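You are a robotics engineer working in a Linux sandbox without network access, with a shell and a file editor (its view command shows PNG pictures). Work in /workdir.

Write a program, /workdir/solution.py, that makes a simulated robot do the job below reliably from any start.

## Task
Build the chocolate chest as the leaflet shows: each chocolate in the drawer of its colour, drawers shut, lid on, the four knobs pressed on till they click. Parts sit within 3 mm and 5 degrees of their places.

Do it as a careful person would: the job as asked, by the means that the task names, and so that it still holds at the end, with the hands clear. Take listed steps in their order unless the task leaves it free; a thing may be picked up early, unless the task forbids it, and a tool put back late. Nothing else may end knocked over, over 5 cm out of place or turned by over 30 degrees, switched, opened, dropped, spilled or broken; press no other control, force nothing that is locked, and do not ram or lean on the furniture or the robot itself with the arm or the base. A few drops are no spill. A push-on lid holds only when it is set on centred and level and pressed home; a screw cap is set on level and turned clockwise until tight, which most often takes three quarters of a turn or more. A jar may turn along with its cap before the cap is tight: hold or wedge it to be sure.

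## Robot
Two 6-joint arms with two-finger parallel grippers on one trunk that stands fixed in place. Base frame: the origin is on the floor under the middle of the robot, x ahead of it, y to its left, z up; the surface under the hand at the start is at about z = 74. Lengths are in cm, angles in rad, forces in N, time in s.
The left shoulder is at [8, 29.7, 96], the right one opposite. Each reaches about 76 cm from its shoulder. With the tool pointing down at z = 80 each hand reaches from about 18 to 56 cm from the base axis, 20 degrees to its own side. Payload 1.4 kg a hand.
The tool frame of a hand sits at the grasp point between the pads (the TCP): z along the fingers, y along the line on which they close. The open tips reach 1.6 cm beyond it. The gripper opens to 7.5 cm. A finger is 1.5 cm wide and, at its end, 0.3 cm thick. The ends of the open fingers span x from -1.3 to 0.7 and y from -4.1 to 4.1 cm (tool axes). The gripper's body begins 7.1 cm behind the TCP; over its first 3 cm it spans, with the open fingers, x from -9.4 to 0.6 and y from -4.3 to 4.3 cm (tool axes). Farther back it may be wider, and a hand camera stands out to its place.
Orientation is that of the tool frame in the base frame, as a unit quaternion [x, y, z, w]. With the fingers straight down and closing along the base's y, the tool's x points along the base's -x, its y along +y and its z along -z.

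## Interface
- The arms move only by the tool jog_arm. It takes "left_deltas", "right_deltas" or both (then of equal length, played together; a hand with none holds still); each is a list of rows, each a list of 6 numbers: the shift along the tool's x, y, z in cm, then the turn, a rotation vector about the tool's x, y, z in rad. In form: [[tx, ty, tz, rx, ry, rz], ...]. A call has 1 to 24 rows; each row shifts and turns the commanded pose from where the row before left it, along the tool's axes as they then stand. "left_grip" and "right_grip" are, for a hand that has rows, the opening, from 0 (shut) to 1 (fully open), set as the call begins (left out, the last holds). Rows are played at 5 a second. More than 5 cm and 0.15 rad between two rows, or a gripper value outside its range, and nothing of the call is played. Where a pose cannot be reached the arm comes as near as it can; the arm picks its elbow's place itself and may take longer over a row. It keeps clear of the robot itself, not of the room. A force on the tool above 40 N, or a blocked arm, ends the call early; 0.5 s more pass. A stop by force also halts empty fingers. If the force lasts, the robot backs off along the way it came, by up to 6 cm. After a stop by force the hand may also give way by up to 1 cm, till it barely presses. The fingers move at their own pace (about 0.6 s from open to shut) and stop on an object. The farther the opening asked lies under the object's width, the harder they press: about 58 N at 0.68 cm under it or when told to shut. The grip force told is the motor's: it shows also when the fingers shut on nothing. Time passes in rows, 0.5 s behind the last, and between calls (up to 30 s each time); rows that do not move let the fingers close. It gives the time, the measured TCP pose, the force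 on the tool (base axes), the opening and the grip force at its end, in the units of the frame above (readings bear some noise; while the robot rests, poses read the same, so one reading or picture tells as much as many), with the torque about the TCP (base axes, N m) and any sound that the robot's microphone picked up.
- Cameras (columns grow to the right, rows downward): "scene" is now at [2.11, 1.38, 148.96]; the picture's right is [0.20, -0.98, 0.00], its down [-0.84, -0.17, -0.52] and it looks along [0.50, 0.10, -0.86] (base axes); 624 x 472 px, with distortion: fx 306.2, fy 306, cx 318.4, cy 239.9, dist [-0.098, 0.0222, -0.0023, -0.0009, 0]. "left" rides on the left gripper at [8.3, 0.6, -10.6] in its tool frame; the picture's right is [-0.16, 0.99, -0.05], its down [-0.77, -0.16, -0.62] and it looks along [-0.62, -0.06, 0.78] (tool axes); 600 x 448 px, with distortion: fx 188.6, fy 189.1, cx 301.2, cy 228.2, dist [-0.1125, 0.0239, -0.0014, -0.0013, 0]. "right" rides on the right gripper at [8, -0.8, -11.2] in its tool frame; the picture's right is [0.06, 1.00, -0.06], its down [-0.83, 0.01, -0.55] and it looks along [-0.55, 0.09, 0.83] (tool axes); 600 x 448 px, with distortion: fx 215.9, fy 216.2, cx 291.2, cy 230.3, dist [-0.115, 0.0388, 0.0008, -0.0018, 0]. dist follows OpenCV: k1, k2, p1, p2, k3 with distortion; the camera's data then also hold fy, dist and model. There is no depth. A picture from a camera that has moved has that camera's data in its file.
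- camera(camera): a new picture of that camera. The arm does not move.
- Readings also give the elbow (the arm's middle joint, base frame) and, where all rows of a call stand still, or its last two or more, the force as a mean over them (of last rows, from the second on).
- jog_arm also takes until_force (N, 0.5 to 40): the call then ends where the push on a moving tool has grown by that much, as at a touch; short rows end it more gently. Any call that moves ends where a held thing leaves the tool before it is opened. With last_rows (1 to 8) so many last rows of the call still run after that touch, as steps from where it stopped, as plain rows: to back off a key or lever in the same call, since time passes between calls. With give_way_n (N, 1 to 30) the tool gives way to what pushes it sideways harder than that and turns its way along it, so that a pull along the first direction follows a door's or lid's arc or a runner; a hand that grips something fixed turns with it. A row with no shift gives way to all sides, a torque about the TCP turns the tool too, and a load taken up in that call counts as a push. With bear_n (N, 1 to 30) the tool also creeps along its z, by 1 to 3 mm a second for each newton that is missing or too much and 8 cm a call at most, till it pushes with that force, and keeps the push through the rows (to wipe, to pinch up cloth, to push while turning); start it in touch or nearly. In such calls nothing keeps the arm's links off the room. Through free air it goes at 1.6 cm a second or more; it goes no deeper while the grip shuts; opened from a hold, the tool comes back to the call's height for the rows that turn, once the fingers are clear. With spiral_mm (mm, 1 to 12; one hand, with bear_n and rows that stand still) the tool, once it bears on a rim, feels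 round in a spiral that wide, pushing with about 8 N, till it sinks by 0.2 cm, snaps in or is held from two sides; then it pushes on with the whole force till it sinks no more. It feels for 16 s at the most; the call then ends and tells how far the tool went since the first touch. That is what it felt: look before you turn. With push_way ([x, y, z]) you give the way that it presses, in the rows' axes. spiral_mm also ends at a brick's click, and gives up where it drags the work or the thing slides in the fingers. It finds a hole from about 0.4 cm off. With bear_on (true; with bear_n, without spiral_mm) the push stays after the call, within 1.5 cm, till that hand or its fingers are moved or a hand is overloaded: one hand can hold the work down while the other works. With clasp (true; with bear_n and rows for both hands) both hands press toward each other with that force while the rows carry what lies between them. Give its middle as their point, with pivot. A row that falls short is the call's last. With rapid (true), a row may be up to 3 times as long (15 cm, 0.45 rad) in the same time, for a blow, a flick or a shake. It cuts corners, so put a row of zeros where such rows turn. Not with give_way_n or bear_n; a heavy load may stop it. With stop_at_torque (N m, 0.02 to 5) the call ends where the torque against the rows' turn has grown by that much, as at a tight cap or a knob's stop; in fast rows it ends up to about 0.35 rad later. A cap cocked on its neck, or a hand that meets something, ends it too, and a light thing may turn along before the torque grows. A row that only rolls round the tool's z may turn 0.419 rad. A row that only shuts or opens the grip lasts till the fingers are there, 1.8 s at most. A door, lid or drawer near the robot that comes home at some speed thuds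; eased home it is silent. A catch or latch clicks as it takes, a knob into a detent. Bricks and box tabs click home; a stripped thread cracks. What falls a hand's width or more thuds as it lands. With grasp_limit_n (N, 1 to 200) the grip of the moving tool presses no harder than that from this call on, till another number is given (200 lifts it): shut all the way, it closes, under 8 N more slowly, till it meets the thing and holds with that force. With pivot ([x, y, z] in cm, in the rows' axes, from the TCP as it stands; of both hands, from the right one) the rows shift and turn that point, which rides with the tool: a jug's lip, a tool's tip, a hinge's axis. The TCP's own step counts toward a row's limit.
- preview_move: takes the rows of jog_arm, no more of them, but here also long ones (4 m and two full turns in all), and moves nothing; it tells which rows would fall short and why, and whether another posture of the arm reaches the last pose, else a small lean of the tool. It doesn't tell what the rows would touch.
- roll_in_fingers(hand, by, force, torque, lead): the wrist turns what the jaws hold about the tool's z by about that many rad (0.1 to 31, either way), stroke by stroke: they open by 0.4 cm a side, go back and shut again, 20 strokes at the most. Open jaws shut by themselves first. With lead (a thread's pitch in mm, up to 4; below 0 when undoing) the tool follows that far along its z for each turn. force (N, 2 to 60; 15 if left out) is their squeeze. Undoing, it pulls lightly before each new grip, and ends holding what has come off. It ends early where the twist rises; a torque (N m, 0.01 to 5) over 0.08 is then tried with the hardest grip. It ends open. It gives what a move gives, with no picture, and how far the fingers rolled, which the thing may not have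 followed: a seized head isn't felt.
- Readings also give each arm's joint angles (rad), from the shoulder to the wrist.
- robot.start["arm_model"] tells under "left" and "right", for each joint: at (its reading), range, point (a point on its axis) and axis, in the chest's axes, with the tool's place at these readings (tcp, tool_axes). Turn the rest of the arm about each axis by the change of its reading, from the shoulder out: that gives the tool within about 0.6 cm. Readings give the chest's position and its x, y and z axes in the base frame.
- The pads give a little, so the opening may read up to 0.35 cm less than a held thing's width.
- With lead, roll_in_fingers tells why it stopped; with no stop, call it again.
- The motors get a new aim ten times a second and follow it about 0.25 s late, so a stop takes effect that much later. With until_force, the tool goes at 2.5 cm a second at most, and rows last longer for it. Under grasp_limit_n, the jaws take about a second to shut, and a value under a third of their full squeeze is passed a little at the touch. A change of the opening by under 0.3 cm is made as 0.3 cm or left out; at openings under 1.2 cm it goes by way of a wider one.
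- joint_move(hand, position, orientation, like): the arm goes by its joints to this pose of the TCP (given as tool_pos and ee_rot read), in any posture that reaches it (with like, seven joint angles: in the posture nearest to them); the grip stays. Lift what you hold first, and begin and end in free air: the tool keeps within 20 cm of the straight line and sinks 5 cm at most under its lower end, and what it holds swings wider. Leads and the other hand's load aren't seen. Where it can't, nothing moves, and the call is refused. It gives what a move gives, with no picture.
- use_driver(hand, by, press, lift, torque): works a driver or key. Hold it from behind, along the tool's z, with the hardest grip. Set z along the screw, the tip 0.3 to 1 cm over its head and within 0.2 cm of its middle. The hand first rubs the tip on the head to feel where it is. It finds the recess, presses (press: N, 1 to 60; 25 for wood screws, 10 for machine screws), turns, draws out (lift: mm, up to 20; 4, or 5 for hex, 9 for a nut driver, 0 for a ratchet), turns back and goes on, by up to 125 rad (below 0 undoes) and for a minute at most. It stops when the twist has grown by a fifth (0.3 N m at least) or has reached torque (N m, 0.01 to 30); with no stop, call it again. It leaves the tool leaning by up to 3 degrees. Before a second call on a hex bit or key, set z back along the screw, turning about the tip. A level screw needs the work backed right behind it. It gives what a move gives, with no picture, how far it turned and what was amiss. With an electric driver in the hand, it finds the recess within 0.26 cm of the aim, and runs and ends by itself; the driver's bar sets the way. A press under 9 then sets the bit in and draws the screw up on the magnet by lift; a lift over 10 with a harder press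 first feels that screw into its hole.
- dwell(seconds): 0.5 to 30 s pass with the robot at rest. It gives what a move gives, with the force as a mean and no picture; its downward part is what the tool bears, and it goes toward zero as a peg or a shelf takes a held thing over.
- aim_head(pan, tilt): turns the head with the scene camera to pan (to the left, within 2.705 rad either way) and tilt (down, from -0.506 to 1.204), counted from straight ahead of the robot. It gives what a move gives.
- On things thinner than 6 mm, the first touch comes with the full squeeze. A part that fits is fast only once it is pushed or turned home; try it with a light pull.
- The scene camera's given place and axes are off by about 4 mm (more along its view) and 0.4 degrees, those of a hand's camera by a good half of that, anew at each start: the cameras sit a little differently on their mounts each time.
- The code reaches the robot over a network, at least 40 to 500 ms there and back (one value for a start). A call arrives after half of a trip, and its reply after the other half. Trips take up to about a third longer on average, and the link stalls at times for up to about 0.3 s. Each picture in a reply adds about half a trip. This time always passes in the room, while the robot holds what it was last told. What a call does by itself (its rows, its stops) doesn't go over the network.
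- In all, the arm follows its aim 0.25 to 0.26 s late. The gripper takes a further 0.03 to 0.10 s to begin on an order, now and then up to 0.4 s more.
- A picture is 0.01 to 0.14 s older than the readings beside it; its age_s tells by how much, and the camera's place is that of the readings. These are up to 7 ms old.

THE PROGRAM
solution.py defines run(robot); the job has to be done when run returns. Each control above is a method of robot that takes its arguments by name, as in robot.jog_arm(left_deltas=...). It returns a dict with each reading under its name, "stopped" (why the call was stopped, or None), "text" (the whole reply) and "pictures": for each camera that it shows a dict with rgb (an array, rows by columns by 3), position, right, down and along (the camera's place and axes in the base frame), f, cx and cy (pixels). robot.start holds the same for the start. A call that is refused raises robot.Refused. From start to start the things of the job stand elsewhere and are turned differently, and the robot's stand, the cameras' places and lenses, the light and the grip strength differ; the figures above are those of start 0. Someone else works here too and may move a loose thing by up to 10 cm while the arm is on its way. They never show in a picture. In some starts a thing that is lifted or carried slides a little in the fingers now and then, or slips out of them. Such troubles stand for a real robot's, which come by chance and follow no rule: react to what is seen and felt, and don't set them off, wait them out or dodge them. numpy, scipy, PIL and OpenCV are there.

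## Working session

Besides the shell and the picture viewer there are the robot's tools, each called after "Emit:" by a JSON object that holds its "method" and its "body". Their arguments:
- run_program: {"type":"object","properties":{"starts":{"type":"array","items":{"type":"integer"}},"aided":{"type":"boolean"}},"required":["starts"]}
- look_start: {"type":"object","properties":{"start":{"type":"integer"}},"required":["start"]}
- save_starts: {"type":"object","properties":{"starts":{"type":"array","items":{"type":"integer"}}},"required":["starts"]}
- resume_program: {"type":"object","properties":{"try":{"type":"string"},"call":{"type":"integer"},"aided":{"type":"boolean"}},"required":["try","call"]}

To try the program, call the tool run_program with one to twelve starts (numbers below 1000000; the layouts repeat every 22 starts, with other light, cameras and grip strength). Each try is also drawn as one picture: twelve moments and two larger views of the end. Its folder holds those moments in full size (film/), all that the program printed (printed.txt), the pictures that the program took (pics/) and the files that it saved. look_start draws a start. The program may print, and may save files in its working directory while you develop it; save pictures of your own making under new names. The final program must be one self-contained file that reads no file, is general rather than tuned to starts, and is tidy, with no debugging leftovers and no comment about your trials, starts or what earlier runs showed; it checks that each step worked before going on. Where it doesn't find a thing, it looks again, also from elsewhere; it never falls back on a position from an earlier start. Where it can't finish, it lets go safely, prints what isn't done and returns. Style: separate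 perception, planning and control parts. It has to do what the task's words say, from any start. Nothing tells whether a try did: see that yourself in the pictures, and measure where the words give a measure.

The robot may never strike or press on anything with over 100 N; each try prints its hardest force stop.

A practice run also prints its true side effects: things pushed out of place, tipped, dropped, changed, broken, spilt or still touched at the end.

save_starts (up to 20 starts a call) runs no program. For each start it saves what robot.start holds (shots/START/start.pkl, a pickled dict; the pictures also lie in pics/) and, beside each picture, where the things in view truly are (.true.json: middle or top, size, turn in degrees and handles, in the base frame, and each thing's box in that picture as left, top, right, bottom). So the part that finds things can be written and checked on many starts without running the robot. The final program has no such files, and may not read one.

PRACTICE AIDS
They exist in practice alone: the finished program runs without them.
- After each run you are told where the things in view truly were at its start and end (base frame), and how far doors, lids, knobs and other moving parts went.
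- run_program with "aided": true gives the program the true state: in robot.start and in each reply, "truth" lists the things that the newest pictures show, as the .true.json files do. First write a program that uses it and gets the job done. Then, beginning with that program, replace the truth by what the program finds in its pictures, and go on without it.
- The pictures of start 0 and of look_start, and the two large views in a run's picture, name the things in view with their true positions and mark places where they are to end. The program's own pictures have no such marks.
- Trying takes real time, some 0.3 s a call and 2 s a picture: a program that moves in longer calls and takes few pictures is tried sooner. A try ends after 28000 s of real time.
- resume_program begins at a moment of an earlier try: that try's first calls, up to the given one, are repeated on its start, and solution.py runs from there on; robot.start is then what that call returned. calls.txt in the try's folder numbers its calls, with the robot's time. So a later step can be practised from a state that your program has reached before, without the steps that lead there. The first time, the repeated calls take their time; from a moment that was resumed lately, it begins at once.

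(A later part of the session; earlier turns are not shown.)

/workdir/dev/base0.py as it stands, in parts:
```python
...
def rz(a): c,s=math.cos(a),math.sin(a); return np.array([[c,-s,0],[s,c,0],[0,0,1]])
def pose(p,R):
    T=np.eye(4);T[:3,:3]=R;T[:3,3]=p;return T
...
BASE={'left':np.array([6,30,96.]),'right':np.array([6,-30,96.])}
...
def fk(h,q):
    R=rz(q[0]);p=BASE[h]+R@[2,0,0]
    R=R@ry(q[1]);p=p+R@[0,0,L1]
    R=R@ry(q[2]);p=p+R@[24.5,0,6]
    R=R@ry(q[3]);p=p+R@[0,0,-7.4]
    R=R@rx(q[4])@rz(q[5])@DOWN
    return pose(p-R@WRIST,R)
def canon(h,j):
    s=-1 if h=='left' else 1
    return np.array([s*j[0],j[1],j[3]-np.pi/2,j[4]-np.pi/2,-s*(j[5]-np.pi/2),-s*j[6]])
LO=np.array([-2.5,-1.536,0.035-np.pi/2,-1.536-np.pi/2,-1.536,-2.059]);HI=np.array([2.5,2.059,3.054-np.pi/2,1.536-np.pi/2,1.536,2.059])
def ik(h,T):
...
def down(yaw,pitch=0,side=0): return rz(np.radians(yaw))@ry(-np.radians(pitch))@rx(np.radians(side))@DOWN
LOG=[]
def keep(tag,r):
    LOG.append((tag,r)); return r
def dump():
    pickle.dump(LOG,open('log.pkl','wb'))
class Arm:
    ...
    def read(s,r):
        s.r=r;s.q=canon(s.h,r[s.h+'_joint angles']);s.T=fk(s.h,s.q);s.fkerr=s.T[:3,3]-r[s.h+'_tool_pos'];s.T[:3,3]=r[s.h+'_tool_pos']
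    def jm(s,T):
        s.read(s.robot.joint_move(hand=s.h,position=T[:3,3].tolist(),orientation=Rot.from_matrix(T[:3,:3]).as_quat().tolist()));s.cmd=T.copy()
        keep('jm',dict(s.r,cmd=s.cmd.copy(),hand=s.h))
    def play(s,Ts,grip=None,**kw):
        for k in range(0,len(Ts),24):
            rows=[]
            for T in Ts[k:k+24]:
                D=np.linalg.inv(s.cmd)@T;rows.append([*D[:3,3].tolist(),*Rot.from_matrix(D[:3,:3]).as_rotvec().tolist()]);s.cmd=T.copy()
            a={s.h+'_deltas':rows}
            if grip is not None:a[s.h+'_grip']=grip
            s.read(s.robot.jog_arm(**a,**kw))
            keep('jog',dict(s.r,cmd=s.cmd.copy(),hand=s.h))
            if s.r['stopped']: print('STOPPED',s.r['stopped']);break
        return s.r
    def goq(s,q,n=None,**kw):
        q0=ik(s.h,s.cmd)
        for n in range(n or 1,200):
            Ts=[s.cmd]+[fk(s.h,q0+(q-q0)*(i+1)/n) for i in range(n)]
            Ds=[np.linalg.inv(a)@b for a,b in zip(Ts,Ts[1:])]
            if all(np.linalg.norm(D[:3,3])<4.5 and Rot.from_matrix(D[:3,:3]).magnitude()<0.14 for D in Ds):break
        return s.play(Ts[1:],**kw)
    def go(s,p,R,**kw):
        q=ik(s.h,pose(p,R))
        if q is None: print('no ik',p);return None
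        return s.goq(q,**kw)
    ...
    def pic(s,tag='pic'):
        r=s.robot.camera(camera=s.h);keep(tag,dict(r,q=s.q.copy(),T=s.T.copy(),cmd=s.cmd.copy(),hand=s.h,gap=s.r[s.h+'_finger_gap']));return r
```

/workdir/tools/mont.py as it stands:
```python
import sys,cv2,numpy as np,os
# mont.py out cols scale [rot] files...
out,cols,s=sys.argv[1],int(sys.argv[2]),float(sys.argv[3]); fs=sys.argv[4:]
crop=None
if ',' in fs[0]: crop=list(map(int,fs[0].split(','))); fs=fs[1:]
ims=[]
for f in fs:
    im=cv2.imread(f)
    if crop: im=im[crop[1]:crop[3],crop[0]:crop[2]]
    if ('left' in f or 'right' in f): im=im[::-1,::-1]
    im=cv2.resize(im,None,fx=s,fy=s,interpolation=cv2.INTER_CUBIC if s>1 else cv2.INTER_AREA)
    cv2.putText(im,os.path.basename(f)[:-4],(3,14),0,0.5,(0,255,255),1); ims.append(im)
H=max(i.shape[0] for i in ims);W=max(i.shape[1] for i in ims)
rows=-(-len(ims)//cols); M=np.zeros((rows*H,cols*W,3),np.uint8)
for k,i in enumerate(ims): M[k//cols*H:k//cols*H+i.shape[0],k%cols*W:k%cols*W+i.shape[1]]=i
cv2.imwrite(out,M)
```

View /workdir/tmp/a.png

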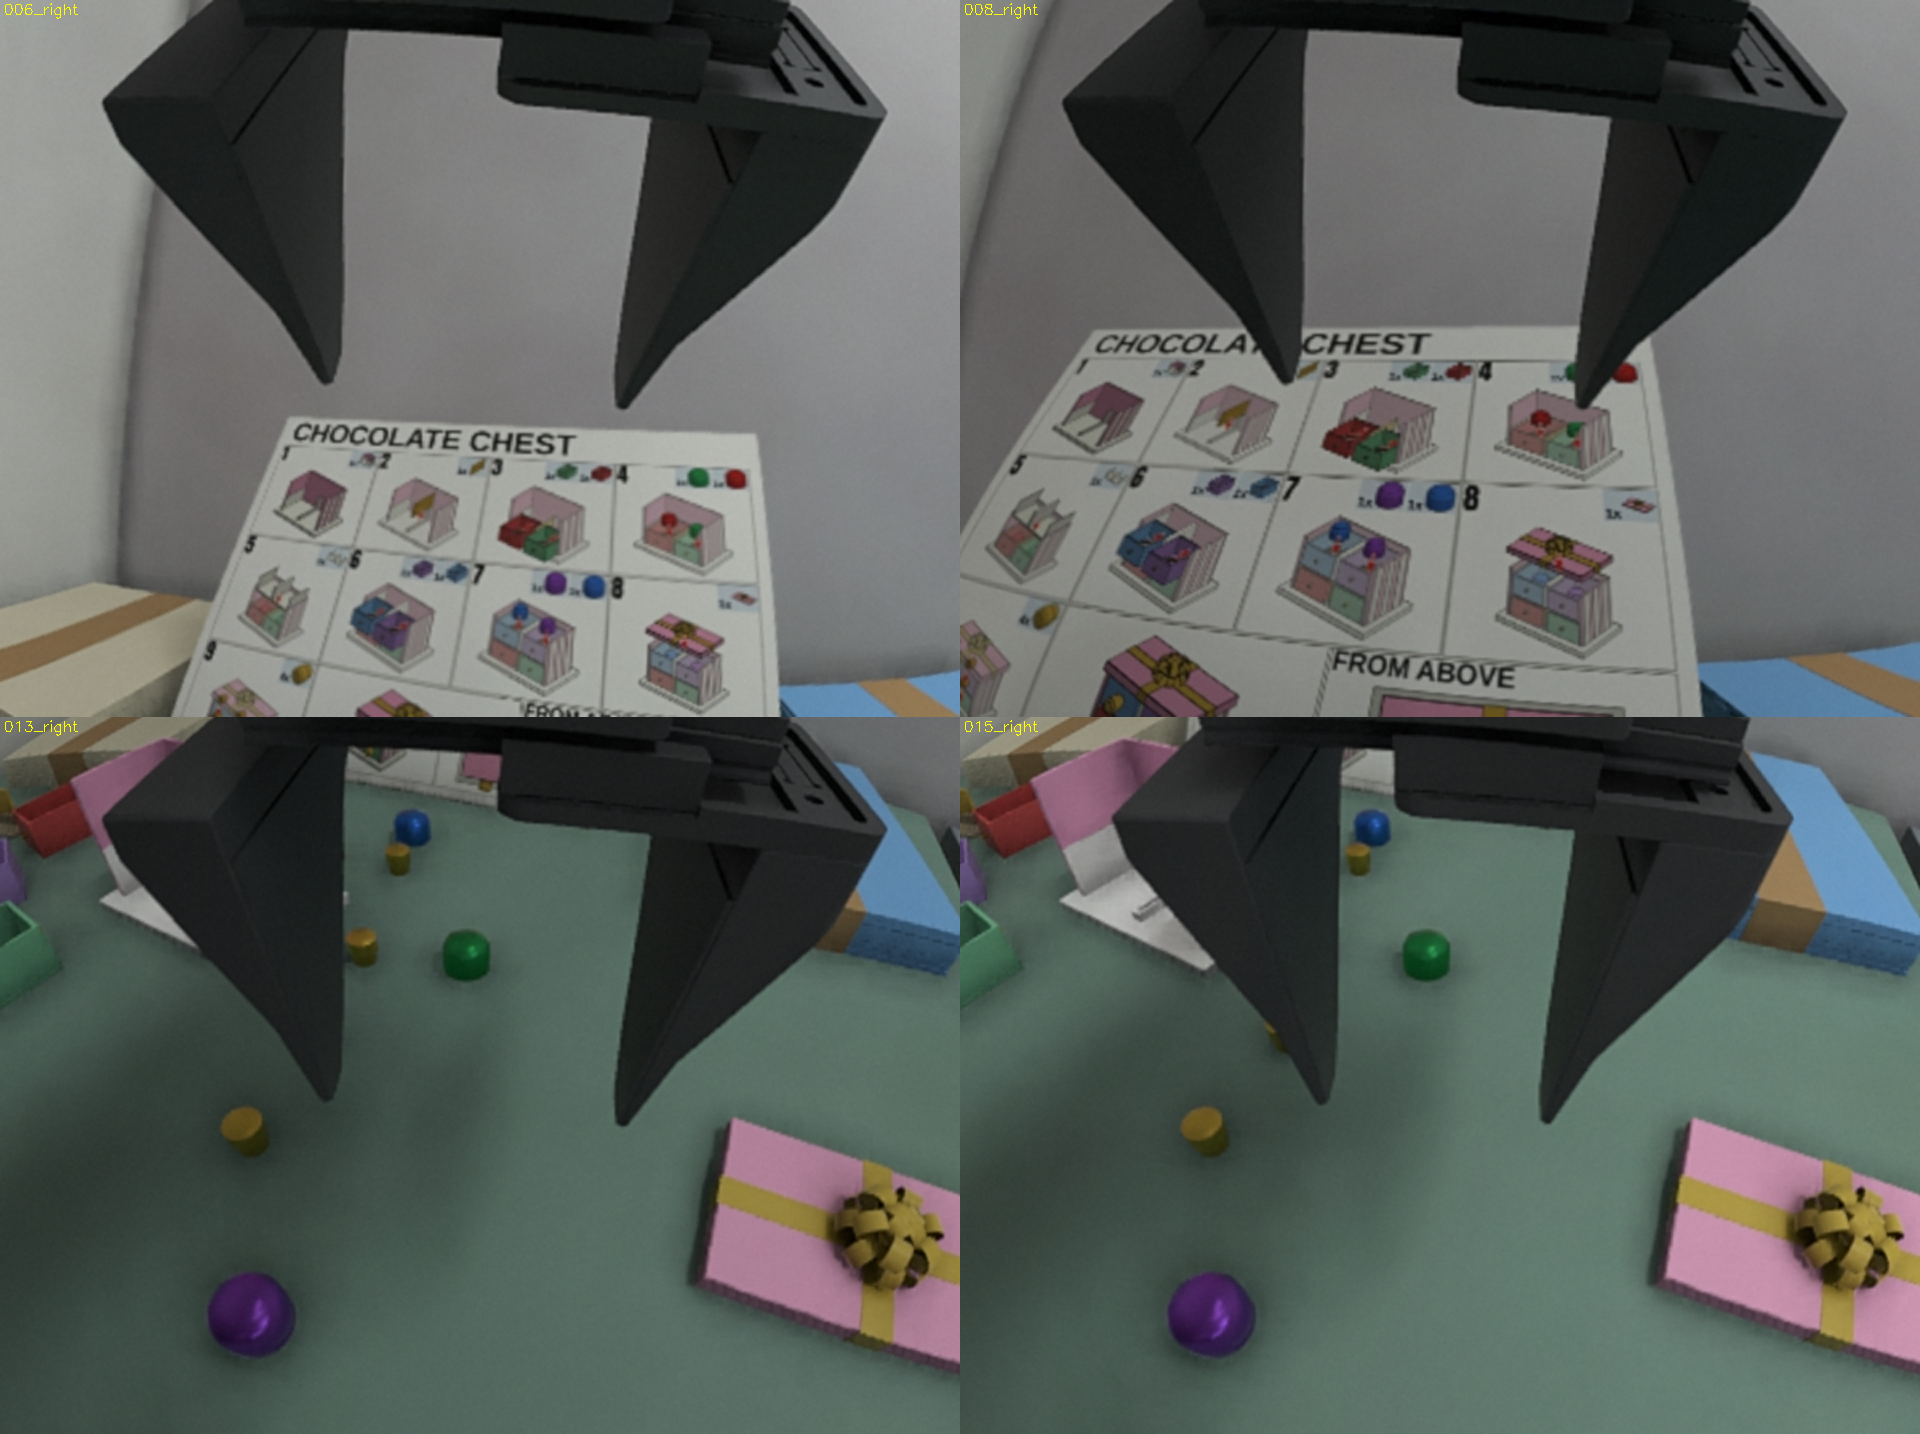

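```bash
cd /workdir; cat > dev/e3.py <<'E'
def run(robot):
    keep('start',robot.start)
    A={h:Arm(robot,h) for h in ('left','right')}
    park={'left':ik('left',pose([20,48,97],down(50,5))),'right':ik('right',pose([20,-48,97],down(-50,5)))}
    for h in A:A[h].goq(park[h])
    for pan,tilt in ((0.5,0.9),(0,0.9),(0.25,0.95)):
        robot.aim_head(pan=pan,tilt=tilt)
        r=keep('scene',robot.camera(camera='scene'))
    things=r['truth'];z0=min(t['foot_top_z'][0] for t in things)
    car=[t for t in things if 'carcass' in t['name']][0]
    rng=np.random.default_rng(int(z0*10))
    pts=np.array([[0,4,1.6],[0,-4,1.6],[0,0,1.6],[-9.4,5,-7],[-9.4,-5,-7],[0,6,-6],[0,-6,-6],[10,2,-10],[10,-2,-10],[-4,5,-3],[-4,-5,-3]])
    def clear(T):
        P=pts@T[:3,:3].T+T[:3,3]
        near=np.linalg.norm(P[:,:2]-car['centre'][:2],axis=1)<12
        return np.all(P[:,2]>z0+np.where(near,12,6.5)) and P[:,0].max()<66 and P[:,1].max()<62
    for h in A:
        a=A[h];n=0
        for k in range(20000):
            t=car if rng.random()<0.5 else things[rng.integers(len(things))]
            c=np.array(t['centre']);az=np.degrees(math.atan2(*(c-BASE[h])[1::-1]))
            R=down(az+rng.uniform(-110,110),rng.uniform(-35,40),rng.uniform(-20,20))
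            d=rng.uniform(4,13);p=c-R@(np.array([-0.6*d+rng.uniform(0,5),rng.uniform(-2,2),0.8*d]))
            T=pose(p,R);q=ik(h,T)
            if q is None or not clear(T) or np.any(q>HI-0.1) or np.any(q<LO+0.1) or q[2]<-1.0 or abs(q[4])>1.0 or p[0]<26:continue
            q0=ik(h,a.cmd)
            if not all(clear(fk(h,q0+(q-q0)*u)) for u in np.linspace(0,1,15)):continue
            a.goq(q);a.pic();n+=1
            if a.r['stopped']: break
            if n>=32:break
        a.jm(pose(a.T[:3,3],a.T[:3,:3]))
        q=ik(h,a.cmd);q[1]-=0.3;a.goq(q);a.goq(park[h])
    L,R=A['left'],A['right']
    R.go((36,-8,99),down(70,45))
    for y,p,g in ((-30,0,1),(-30,0,0),(0,0,0),(0,0,1),(-90,0,1),(-90,0,0),(50,0,0.3),(-130,0,0.3)):
        L.go((38,12,96),down(y,p),grip=g);L.play([L.cmd]*2);R.pic('other');LOG[-1][1]['other']=dict(T=L.T.copy(),q=L.q.copy(),gap=L.r['left_finger_gap'])
    keep('scene',robot.camera(camera='scene'))
    dump()
E
cat dev/base0.py dev/e3.py > solution.py
```

```text
(no output)
```

Emit:
{"method": "run_program", "body": {"starts": [1,13,4,16], "aided": true}}

```text
start 1: the program ran to its end; ended at 251 s after 139 calls; force stops 0; side effects: none; picture: runs/006_start1/film.png
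truly, at the start (base frame, cm): chest carcass middle [51.9, 7.7, 78.0], turned -99.0 degrees; gold divider middle [56.3, 41.4, 75.8], turned 0.0 degrees; white shelf insert middle [46.3, 45.7, 75.3], turned -102.0 degrees; gold bow lid middle [41.7, -34.3, 75.0], turned -91.0 degrees; red paper drawer middle [56.3, 30.4, 75.1], turned -107.0 degrees; green paper drawer middle [40.0, 16.8, 75.1], turned 77.0 degrees; green foil chocolate middle [52.2, -10.9, 74.5], turned -101.0 degrees; blue paper drawer middle [63.1, 20.0, 75.1], turned 89.0 degrees; blue foil chocolate middle [65.4, -0.5, 74.5], turned -19.0 degrees; purple paper drawer middle [45.6, 28.5, 75.1], turned -121.0 degrees; purple foil chocolate middle [30.1, -11.8, 74.5], turned 102.0 degrees; gold drawer knob middle [36.7, -6.8, 74.3], turned 35.0 degrees; gold drawer knob middle [50.5, -4.8, 74.3], turned -171.0 degrees; gold drawer knob middle [60.7, -1.8, 74.3], turned 68.0 degrees; gold drawer knob middle [43.6, -6.6, 74.3], turned 152.0 degrees
truly, at the end (base frame, cm): chest carcass middle [51.9, 7.7, 78.0], turned -99.0 degrees; gold divider middle [56.3, 41.4, 75.8], turned 0.0 degrees; white shelf insert middle [46.3, 45.7, 75.3], turned -102.0 degrees; gold bow lid middle [43.3, -25.1, 75.0], turned -92.0 degrees; red paper drawer middle [56.3, 30.4, 75.1], turned -107.0 degrees; red foil chocolate middle [60.0, 4.2, 74.5], turned -168.0 degrees; green paper drawer middle [40.0, 16.8, 75.1], turned 77.0 degrees; green foil chocolate middle [52.2, -10.9, 74.5], turned -101.0 degrees; blue paper drawer middle [63.1, 20.0, 75.1], turned 89.0 degrees; blue foil chocolate middle [65.4, -0.5, 74.5], turned -19.0 degrees; purple paper drawer middle [45.6, 28.5, 75.1], turned -121.0 degrees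; purple foil chocolate middle [30.1, -11.8, 74.5], turned 102.0 degrees; gold drawer knob middle [36.7, -6.8, 74.3], turned 35.0 degrees; gold drawer knob middle [50.5, -4.8, 74.3], turned -171.0 degrees; gold drawer knob middle [60.7, -1.8, 74.3], turned 68.0 degrees; gold drawer knob middle [43.6, -6.6, 74.3], turned 152.0 degrees
STOPPED stopped in row 6 (left hand): the arm was blocked; the commanded pose is now the measured one
STOPPED stopped in row 6 (left hand): the arm was blocked; the commanded pose is now the measured one
STOPPED stopped in row 4 (left hand): the arm was blocked; the commanded pose is now the measured one

start 13: the program ran to its end; ended at 249 s after 172 calls; force stops 0; side effects: none; picture: runs/006_start13/film.png
truly, at the start (base frame, cm): chest carcass middle [47.7, 22.9, 78.9], turned 129.0 degrees; gold divider middle [45.4, 59.7, 76.9], turned 8.0 degrees; white shelf insert middle [24.1, 56.6, 76.5], turned -38.0 degrees; gold bow lid middle [48.7, -15.7, 76.2], turned 174.0 degrees; blue paper drawer middle [40.9, 38.8, 76.2], turned 54.0 degrees; blue foil chocolate middle [35.8, 18.6, 75.8], turned -132.0 degrees; green paper drawer middle [46.7, 52.0, 76.2], turned -80.0 degrees; green foil chocolate middle [46.5, 12.2, 75.8], turned -47.0 degrees; purple paper drawer middle [28.3, 32.3, 76.2], turned 137.0 degrees; purple foil chocolate middle [59.6, -3.7, 75.8], turned -134.0 degrees; red paper drawer middle [52.7, 39.0, 76.2], turned -68.0 degrees; red foil chocolate middle [59.9, 15.0, 75.8], turned -102.0 degrees; gold drawer knob middle [50.9, 5.9, 75.6], turned 119.0 degrees; gold drawer knob middle [51.4, 9.5, 75.6], turned -38.0 degrees; gold drawer knob middle [48.1, -0.1, 75.6], turned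 142.0 degrees; gold drawer knob middle [56.9, 34.0, 75.6], turned -147.0 degrees
truly, at the end (base frame, cm): chest carcass middle [47.7, 22.9, 78.9], turned 129.0 degrees; gold divider middle [45.4, 59.7, 76.9], turned 8.0 degrees; white shelf insert middle [24.1, 56.6, 76.5], turned -38.0 degrees; gold bow lid middle [48.7, -15.7, 76.2], turned 174.0 degrees; blue paper drawer middle [40.9, 38.8, 76.2], turned 54.0 degrees; blue foil chocolate middle [35.8, 18.6, 75.8], turned -132.0 degrees; green paper drawer middle [46.7, 52.0, 76.2], turned -80.0 degrees; green foil chocolate middle [46.5, 12.2, 75.8], turned -47.0 degrees; purple paper drawer middle [28.3, 32.3, 76.2], turned 137.0 degrees; purple foil chocolate middle [59.6, -3.7, 75.8], turned -134.0 degrees; red paper drawer middle [52.7, 39.0, 76.2], turned -68.0 degrees; red foil chocolate middle [59.9, 15.0, 75.8], turned -102.0 degrees; gold drawer knob middle [50.9, 5.9, 75.6], turned 119.0 degrees; gold drawer knob middle [51.4, 9.5, 75.6], turned -38.0 degrees; gold drawer knob middle [48.1, -0.1, 75.6], turned 142.0 degrees; gold drawer knob middle [56.9, 34.0, 75.6], turned -147.0 degrees

start 4: the program ran to its end; ended at 295 s after 171 calls; force stops 0; side effects: none; picture: runs/006_start4/film.png
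truly, at the start (base frame, cm): chest carcass middle [52.6, 11.1, 79.3], turned -16.0 degrees; gold divider middle [64.8, 43.4, 77.1], turned -14.0 degrees; white shelf insert middle [32.1, 10.7, 76.6], turned -120.0 degrees; gold bow lid middle [52.7, 46.5, 76.3], turned 7.0 degrees; red paper drawer middle [52.1, 34.4, 76.3], turned -104.0 degrees; red foil chocolate middle [61.2, -14.9, 75.8], turned -151.0 degrees; purple paper drawer middle [65.9, 19.2, 76.3], turned -78.0 degrees; purple foil chocolate middle [56.0, -6.8, 75.8], turned -24.0 degrees; green paper drawer middle [66.7, 33.2, 76.3], turned -101.0 degrees; green foil chocolate middle [43.8, -13.5, 75.8], turned -85.0 degrees; blue paper drawer middle [51.3, 24.6, 76.3], turned -83.0 degrees; blue foil chocolate middle [50.5, -0.6, 75.8], turned -17.0 degrees; gold drawer knob middle [45.1, -24.2, 75.6], turned -68.0 degrees; gold drawer knob middle [33.7, -4.4, 75.6], turned -57.0 degrees; gold drawer knob middle [46.0, -3.6, 75.6], turned 4.0 degrees; gold drawer knob middle [42.6, 33.2, 75.6], turned 140.0 degrees
truly, at the end (base frame, cm): chest carcass middle [52.6, 11.1, 79.3], turned -16.0 degrees; gold divider middle [64.8, 43.4, 77.1], turned -14.0 degrees; white shelf insert middle [32.1, 10.7, 76.6], turned -120.0 degrees; gold bow lid middle [52.7, 46.5, 76.3], turned 7.0 degrees; red paper drawer middle [52.1, 34.4, 76.3], turned -104.0 degrees; red foil chocolate middle [61.2, -14.9, 75.8], turned -151.0 degrees; purple paper drawer middle [65.9, 19.2, 76.3], turned -78.0 degrees; purple foil chocolate middle [56.0, -6.8, 75.8], turned -24.0 degrees; green paper drawer middle [66.7, 33.2, 76.3], turned -101.0 degrees; green foil chocolate middle [43.8, -13.5, 75.8], turned -85.0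 degrees; blue paper drawer middle [51.3, 24.6, 76.3], turned -83.0 degrees; blue foil chocolate middle [50.5, -0.6, 75.8], turned -17.0 degrees; gold drawer knob middle [45.1, -24.2, 75.6], turned -68.0 degrees; gold drawer knob middle [33.7, -4.4, 75.6], turned -57.0 degrees; gold drawer knob middle [46.0, -3.6, 75.6], turned 4.0 degrees; gold drawer knob middle [42.6, 33.2, 75.6], turned 140.0 degrees

start 16: the program ran to its end; ended at 255 s after 171 calls; force stops 0; side effects: none; picture: runs/006_start16/film.png
truly, at the start (base frame, cm): chest carcass middle [59.5, -4.2, 78.9], turned 121.0 degrees; gold divider middle [57.9, 37.5, 76.8], turned -1.0 degrees; white shelf insert middle [30.0, -32.6, 76.3], turned -98.0 degrees; gold bow lid middle [37.5, 35.8, 76.0], turned -153.0 degrees; blue paper drawer middle [46.6, 24.0, 76.1], turned -77.0 degrees; blue foil chocolate middle [33.5, 8.9, 75.6], turned -146.0 degrees; green paper drawer middle [59.8, 18.4, 76.1], turned -85.0 degrees; green foil chocolate middle [51.4, -22.3, 75.6], turned -55.0 degrees; purple paper drawer middle [65.6, 9.8, 76.1], turned -99.0 degrees; purple foil chocolate middle [47.8, -10.1, 75.6], turned -148.0 degrees; red paper drawer middle [44.4, 9.7, 76.1], turned -95.0 degrees; red foil chocolate middle [40.6, 1.7, 75.6], turned 81.0 degrees; gold drawer knob middle [42.2, -30.8, 75.4], turned 98.0 degrees; gold drawer knob middle [52.5, -18.3, 75.4], turned -129.0 degrees; gold drawer knob middle [40.4, 15.4, 75.4], turned 177.0 degrees; gold drawer knob middle [63.0, -22.3, 75.4], turned -25.0 degrees
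truly, at the end (base frame, cm): chest carcass middle [59.5, -4.2, 78.9], turned 121.0 degrees; gold divider middle [57.9, 37.5, 76.8], turned -1.0 degrees; white shelf insert middle [30.0, -32.6, 76.3], turned -98.0 degrees; gold bow lid middle [37.5, 35.8, 76.0], turned -153.0 degrees; blue paper drawer middle [46.6, 24.0, 76.1], turned -77.0 degrees; blue foil chocolate middle [33.5, 8.9, 75.6], turned -146.0 degrees; green paper drawer middle [59.8, 18.4, 76.1], turned -85.0 degrees; green foil chocolate middle [51.4, -22.3, 75.6], turned -55.0 degrees; purple paper drawer middle [65.6, 9.8, 76.1], turned -99.0 degrees; purple foil chocolate middle [47.8, -10.1, 75.6], turned -148.0 degrees; red paper drawer middle [44.4, 9.7, 76.1], turned -95.0 degrees; red foil chocolate middle [40.6, 1.7, 75.6], turned 81.0 degrees; gold drawer knob middle [42.2, -30.8, 75.4], turned 98.0 degrees; gold drawer knob middle [52.5, -18.3, 75.4], turned -129.0 degrees; gold drawer knob middle [40.4, 15.4, 75.4], turned 177.0 degrees
```

```bash
cd /workdir; ls -l --time-style=full-iso runs/006*/log.pkl runs/006*/solution.py; df -h . | tail -1; python3 - <<'E'
exec(open('dev/base0.py').read())
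L=pickle.load(open('runs/006_start1/log.pkl','rb'))
for i,(t,r) in enumerate(L):
    if r.get('stopped'):
        q=canon('left',r['left_joint angles']);T=fk('left',q);print(i,r['clock'],q,T[:3,3],(T@[8,0,-11,1])[:3],r['left_ft_force'],r['left_elbow'])
        if i<30: print(r['text'][:300])
prev=None
for i,(t,r) in enumerate(L):
    for th in r.get('truth',[]):
        if 'lid' in th['name'] and th['centre']!=prev: prev=th['centre'];print(i,t,r.get('clock'),prev,r.get('right_tool_pos'))
print([ (t,len(r.get('truth',[]))) for t,r in L[:20]])
E
cd runs/006_start1;  python3 /workdir/tools/mont.py /workdir/tmp/a.png 4 0.8 $(ls pics/*_right.png | tail -8)
```

```text
-rw-r--r-- 1 agent agent 51744522 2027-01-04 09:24:45.910844576 +0000 runs/006_start1/log.pkl
-rw-r--r-- 1 agent agent     6083 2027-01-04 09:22:15.376622842 +0000 runs/006_start1/solution.py
-rw-r--r-- 1 agent agent 64775627 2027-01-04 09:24:54.342844885 +0000 runs/006_start13/log.pkl
-rw-r--r-- 1 agent agent     6083 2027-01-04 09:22:15.899189271 +0000 runs/006_start13/solution.py
-rw-r--r-- 1 agent agent 64775809 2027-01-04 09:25:09.118845425 +0000 runs/006_start16/log.pkl
-rw-r--r-- 1 agent agent     6083 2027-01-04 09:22:17.415091681 +0000 runs/006_start16/solution.py
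-rw-r--r-- 1 agent agent 64770812 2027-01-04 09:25:36.394846421 +0000 runs/006_start4/log.pkl
-rw-r--r-- 1 agent agent     6083 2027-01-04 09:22:17.574063101 +0000 runs/006_start4/solution.py
/dev/vda        252G  1.9G   80G   3% /
39 72.0 [ 0.559  1.052 -0.595 -0.213 -0.341  1.449] [48.272 45.032 82.816] [52.163 42.975 95.686] [1.5, 0.4, 0.1] [27.2, 43.22, 109.09]
43 77.1 [ 0.674  0.433 -0.213 -0.257 -0.211  0.862] [38.552 47.369 97.415] [ 36.413  41.004 109.243] [-1.0, -0.7, -0.6] [16.18, 38.21, 119.99]
112 215.6 [ 0.576  0.737 -0.747 -0.203 -0.236  0.717] [48.033 49.315 98.71 ] [ 42.364  42.602 109.093] [1.3, 0.5, 1.2] [22.6, 40.67, 115.48]
0 start 0.0 [41.7, -34.3, 75.0] [30.58, -12.94, 96.56]
68 jog 127.5 [43.3, -25.1, 75.0] [30.0, -9.8, 83.61]
[('start', 15), ('jm', 15), ('jm', 15), ('jog', 15), ('jog', 16), ('scene', 16), ('scene', 16), ('scene', 16), ('jog', 16), ('pic', 16), ('jog', 16), ('pic', 16), ('jog', 16), ('pic', 16), ('jog', 16), ('pic', 16), ('jog', 16), ('pic', 16), ('jog', 16), ('pic', 16)]
```

View /workdir/tmp/a.png

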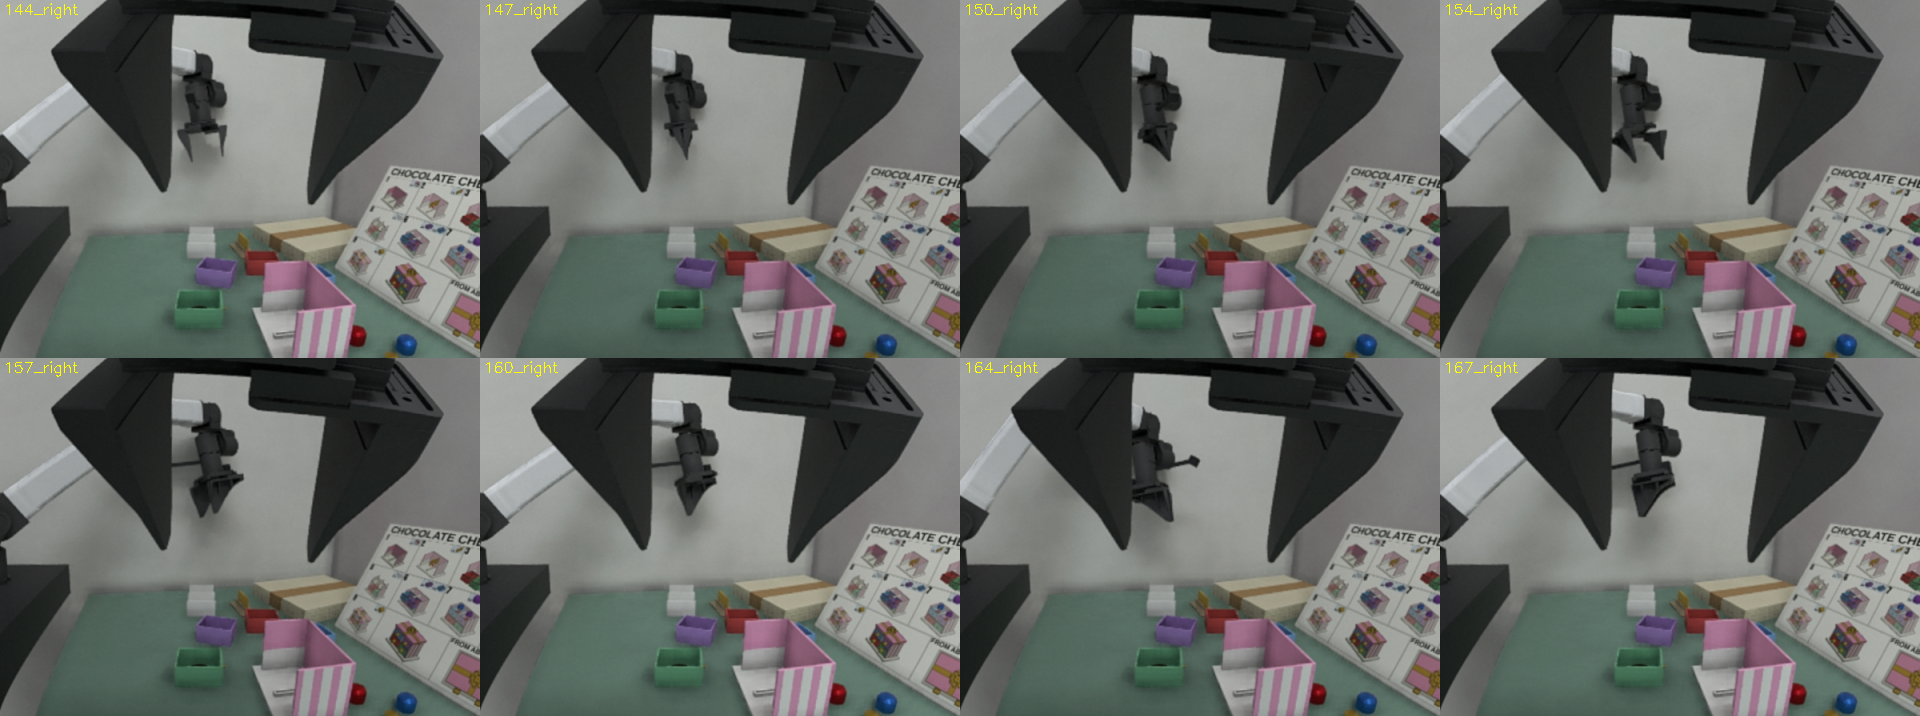

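```bash
cd /workdir/runs/006_start1;  python3 /workdir/tools/mont.py /workdir/tmp/a.png 6 0.55 $(ls pics/*_right.png | sed -n 2,31p)
```

```text
(no output)
```

View /workdir/tmp/a.png

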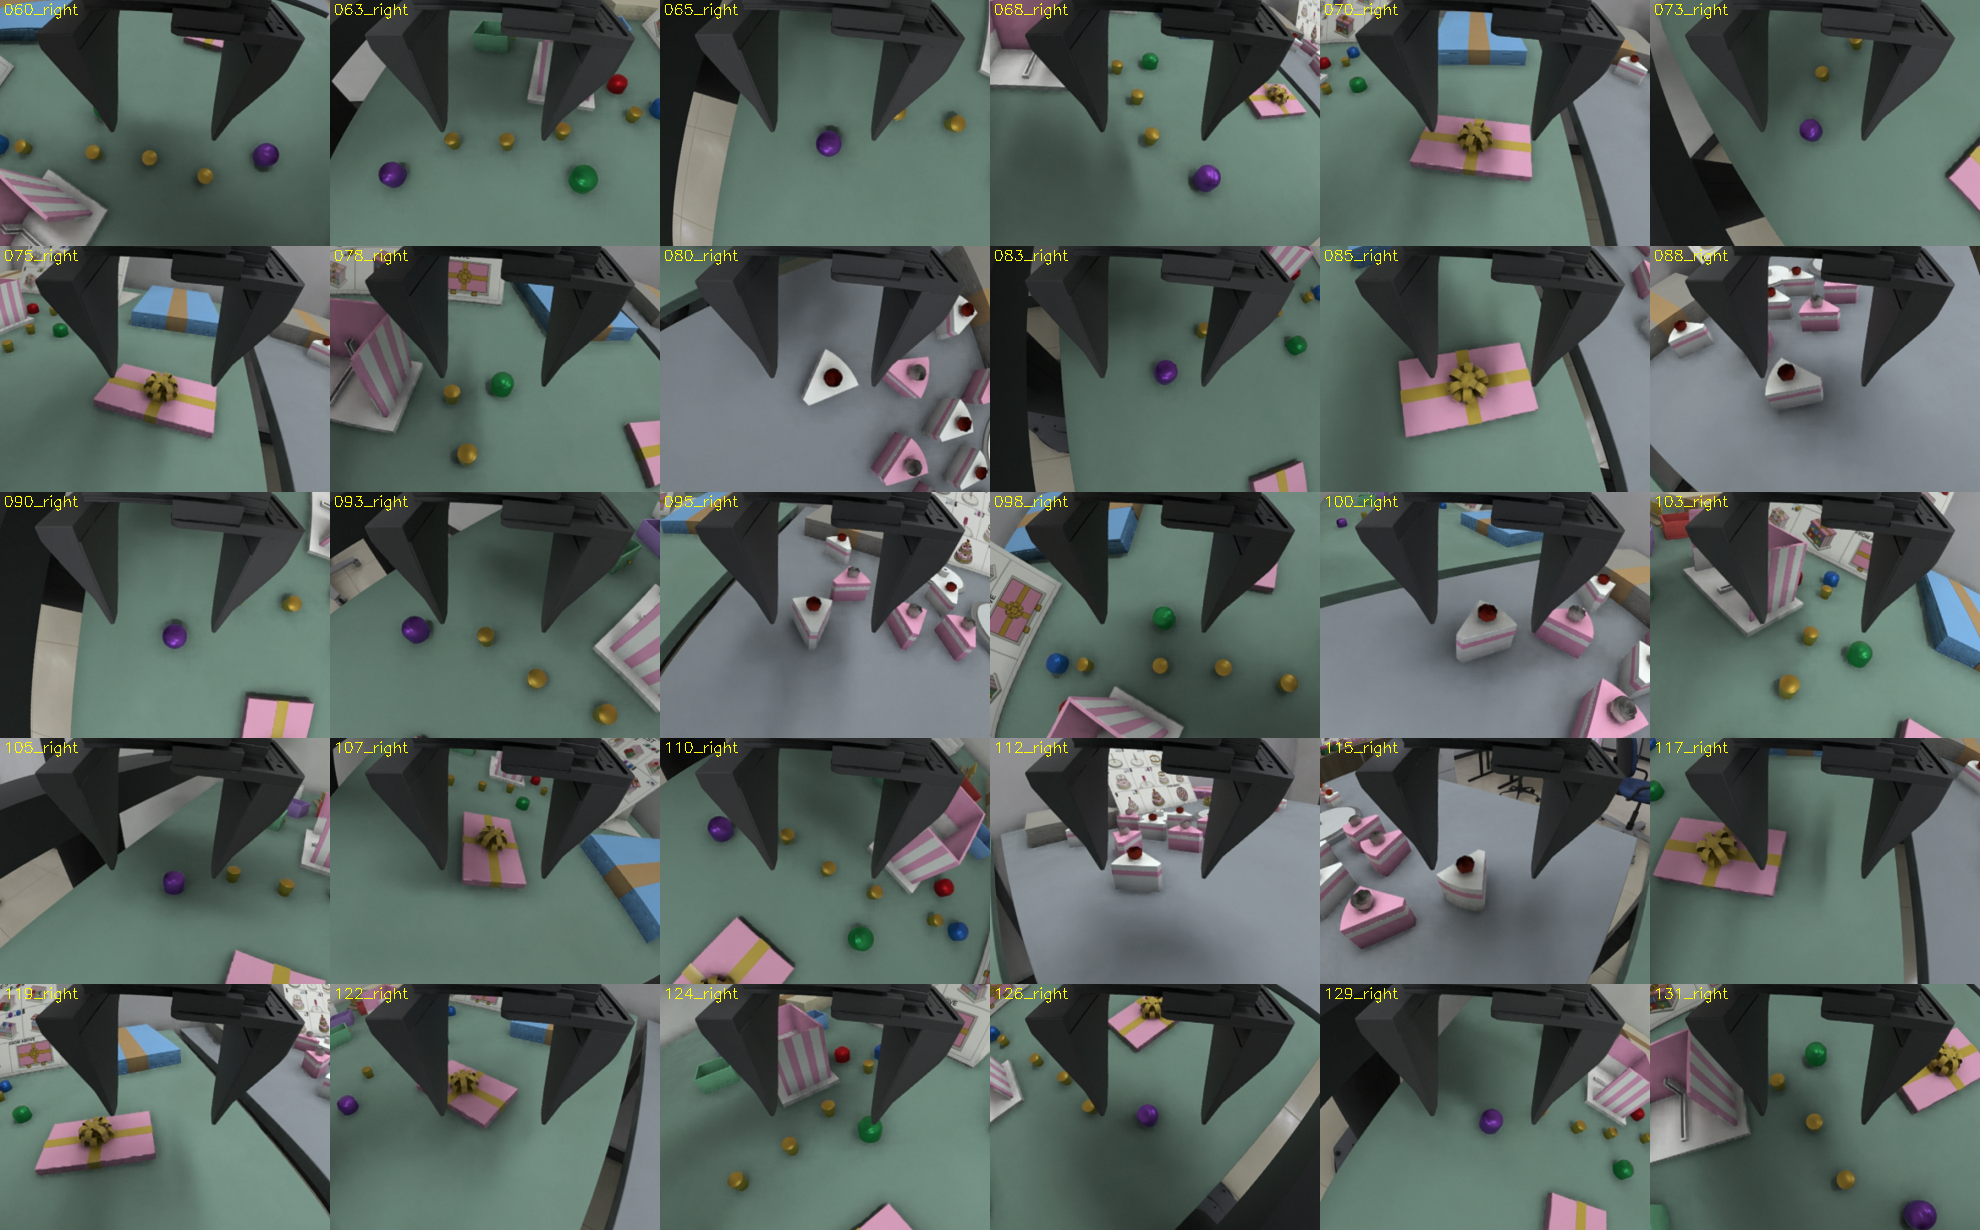

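Emit:
{"method": "save_starts", "body": {"starts": [33,55,77,99,121,143,165,187,209,231,42,64,86,108,130,152,174,196,218,240]}}

```text
shots/33: start.pkl, pics/000_scene.true.json, pics/000_right.true.json, pics/000_left.true.json
shots/55: start.pkl, pics/000_scene.true.json, pics/000_right.true.json, pics/000_left.true.json
shots/77: start.pkl, pics/000_scene.true.json, pics/000_right.true.json, pics/000_left.true.json
shots/99: start.pkl, pics/000_scene.true.json, pics/000_right.true.json, pics/000_left.true.json
shots/121: start.pkl, pics/000_scene.true.json, pics/000_right.true.json, pics/000_left.true.json
shots/143: start.pkl, pics/000_scene.true.json, pics/000_right.true.json, pics/000_left.true.json
shots/165: start.pkl, pics/000_scene.true.json, pics/000_right.true.json, pics/000_left.true.json
shots/187: start.pkl, pics/000_scene.true.json, pics/000_right.true.json, pics/000_left.true.json
shots/209: start.pkl, pics/000_scene.true.json, pics/000_right.true.json, pics/000_left.true.json
shots/231: start.pkl, pics/000_scene.true.json, pics/000_right.true.json, pics/000_left.true.json
shots/42: start.pkl, pics/000_scene.true.json, pics/000_right.true.json, pics/000_left.true.json
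shots/64: start.pkl, pics/000_scene.true.json, pics/000_right.true.json, pics/000_left.true.json
shots/86: start.pkl, pics/000_scene.true.json, pics/000_right.true.json, pics/000_left.true.json
shots/108: start.pkl, pics/000_scene.true.json, pics/000_right.true.json, pics/000_left.true.json
shots/130: start.pkl, pics/000_scene.true.json, pics/000_right.true.json, pics/000_left.true.json
shots/152: start.pkl, pics/000_scene.true.json, pics/000_right.true.json, pics/000_left.true.json
shots/174: start.pkl, pics/000_scene.true.json, pics/000_right.true.json, pics/000_left.true.json
shots/196: start.pkl, pics/000_scene.true.json, pics/000_right.true.json, pics/000_left.true.json
shots/218: start.pkl, pics/000_scene.true.json, pics/000_right.true.json, pics/000_left.true.json
shots/240: start.pkl, pics/000_scene.true.json, pics/000_right.true.json, pics/000_left.true.json
```

```bash
cd /workdir; python3 - <<'E'
import pickle,os,cv2,numpy as np
for s in sorted(map(int,os.listdir('shots'))):
    if s%22 not in (11,20): continue
    d=pickle.load(open(f'shots/{s}/start.pkl','rb'))
    print(s,s%22,[(c,p['f'],round(float(np.median(abs(cv2.Laplacian(p['rgb'].astype('f4').mean(2),-1)))),1)) for c,p in d['pictures'].items()])
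E
```

```text
11 11 [('scene', 256.6, 2.7), ('right', 208.5, 2.0), ('left', 171.1, 3.0)]
20 20 [('scene', 312.4, 2.3), ('right', 201.1, 2.3), ('left', 201.6, 3.7)]
33 11 [('scene', 357.9, 4.0), ('right', 218.7, 1.7), ('left', 181.3, 3.7)]
42 20 [('scene', 335.5, 3.3), ('right', 234.2, 2.0), ('left', 177.7, 2.7)]
55 11 [('scene', 342.0, 3.0), ('right', 213.2, 4.7), ('left', 207.8, 4.0)]
64 20 [('scene', 286.2, 4.0), ('right', 179.0, 5.0), ('left', 178.8, 4.0)]
77 11 [('scene', 315.8, 3.3), ('right', 189.2, 2.7), ('left', 214.1, 4.0)]
86 20 [('scene', 273.9, 5.0), ('right', 203.3, 3.7), ('left', 179.5, 2.0)]
99 11 [('scene', 280.1, 3.3), ('right', 174.3, 2.0), ('left', 204.1, 3.7)]
108 20 [('scene', 343.5, 3.0), ('right', 203.9, 2.0), ('left', 260.0, 2.3)]
121 11 [('scene', 279.8, 2.0), ('right', 195.5, 2.0), ('left', 186.9, 1.7)]
130 20 [('scene', 279.8, 2.7), ('right', 226.0, 2.3), ('left', 176.2, 4.7)]
143 11 [('scene', 270.8, 5.3), ('right', 210.4, 3.0), ('left', 246.9, 1.7)]
152 20 [('scene', 257.2, 3.0), ('right', 195.7, 2.7), ('left', 184.6, 2.7)]
165 11 [('scene', 327.7, 2.3), ('right', 213.6, 2.3), ('left', 187.7, 2.7)]
174 20 [('scene', 312.7, 2.0), ('right', 224.8, 3.3), ('left', 194.4, 2.0)]
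187 11 [('scene', 270.0, 1.7), ('right', 194.5, 5.0), ('left', 194.9, 2.0)]
196 20 [('scene', 344.8, 2.3), ('right', 207.1, 3.3), ('left', 199.1, 1.7)]
209 11 [('scene', 259.3, 3.3), ('right', 192.7, 1.7), ('left', 174.8, 3.3)]
218 20 [('scene', 312.1, 3.3), ('right', 185.7, 2.7), ('left', 222.3, 2.3)]
231 11 [('scene', 300.5, 2.0), ('right', 243.4, 4.0), ('left', 209.7, 3.3)]
240 20 [('scene', 283.1, 2.7), ('right', 190.3, 4.3), ('left', 186.0, 3.3)]
```

```bash
cd /workdir; python3 - <<'E'
s=open('dev/base0.py').read()
s=s.replace("print('STOPPED',s.r['stopped']);break","print('STOPPED',s.r['stopped']);s.cmd=s.T.copy();break").replace("<4.5 and","<3.5 and")
open('dev/base0.py','w').write(s)
E
cat > dev/e4.py <<'E'
def run(robot):
    keep('start',robot.start)
    A={h:Arm(robot,h) for h in ('left','right')}
    park={'left':ik('left',pose([20,48,97],down(50,5))),'right':ik('right',pose([20,-48,97],down(-50,5)))}
    for h in A:A[h].goq(park[h])
    for pan,tilt in ((0.5,0.9),(0,0.9),(0.25,0.95)):
        robot.aim_head(pan=pan,tilt=tilt)
        r=keep('scene',robot.camera(camera='scene'))
    things=[t for t in r['truth'] if t['name'].split()[-1] in ('drawer','insert','divider','lid') and t['centre'][1]>-45];z0=min(t['foot_top_z'][0] for t in things)
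    things+=[t for t in things if 'insert' in t['name']]*2
    car=[t for t in r['truth'] if 'carcass' in t['name']][0]
    rng=np.random.default_rng(int(robot.start['pictures']['left']['f']))
    pts=np.array([[0,4,1.6],[0,-4,1.6],[0,0,1.6],[-9.4,5,-7],[-9.4,-5,-7],[0,6,-6],[0,-6,-6],[10,2,-10],[10,-2,-10],[-4,5,-3],[-4,-5,-3]])
    def clear(T):
        P=pts@T[:3,:3].T+T[:3,3]
        l=abs((P-car['centre'])@rz(np.radians(car['yaw'])))
        near=(l[:,0]<11)&(l[:,1]<7.5)
        return np.all(P[:,2]>z0+np.where(near,12,6)) and P[:,0].max()<66 and P[:,1].max()<62
    for h in A:
        a=A[h]
        for n in range(36 if h=='left' else 20):
          t=car if n%2==0 or h=='right' and n%4==1 else things[rng.integers(len(things))]
          for k in range(1500):
            c=np.array(t['centre']);az=np.degrees(math.atan2(*(c-BASE[h])[1::-1]))
            R=down(az+rng.uniform(-120,120),rng.uniform(-35,50),rng.uniform(-20,20))
            an=np.radians(rng.uniform(5,28));d=rng.uniform(14,21);p=c-R@(np.array([8-d*math.sin(an),rng.uniform(-2,2),-11+d*math.cos(an)]))
            T=pose(p,R);q=ik(h,T)
            if q is None or not clear(T) or np.any(q>HI-0.1) or np.any(q<LO+0.1) or q[2]<-1.0 or abs(q[4])>1.0 or p[0]<24 or (T@[9,0,-12,1])[0]<20:continue
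            q0=ik(h,a.cmd)
            if not all(clear(fk(h,q0+(q-q0)*u)) for u in np.linspace(0.05,1,15)):
                up=np.array([0,0.2,0.1,-0.1,0,0])
                if not all(clear(fk(h,q0+(q-q0)*u-up)) for u in np.linspace(0,1,15)) or ik(h,fk(h,q0-up)) is None or ik(h,fk(h,q-up)) is None: continue
                a.goq(q0-up);a.goq(q-up)
            a.goq(q);a.play([a.cmd]);r=a.pic()
            for th in r['truth']:
                if 'carcass' in th['name']: car=th
            break
        q=ik(h,a.cmd);q[1]-=0.3;a.goq(q);a.goq(park[h])
    L,R=A['left'],A['right']
    L.go((36,4,103),down(-70,62))
    for y,p,g in ((0,0,1),(0,0,0),(-45,0,0),(-60,0,1),(45,0,1),(45,0,0),(100,0,0),(100,0,1),(100,50,1),(100,50,0),(0,50,0),(0,50,1)):
        if R.go((38,-4,95),down(y,p),grip=g):
            R.play([R.cmd]*2);L.pic('other');LOG[-1][1]['other']=dict(T=R.T.copy(),q=R.q.copy(),gap=R.r['right_finger_gap'])
    keep('scene',robot.camera(camera='scene'))
    dump()
E
cat dev/base0.py dev/e4.py > solution.py
```

```text
(no output)
```

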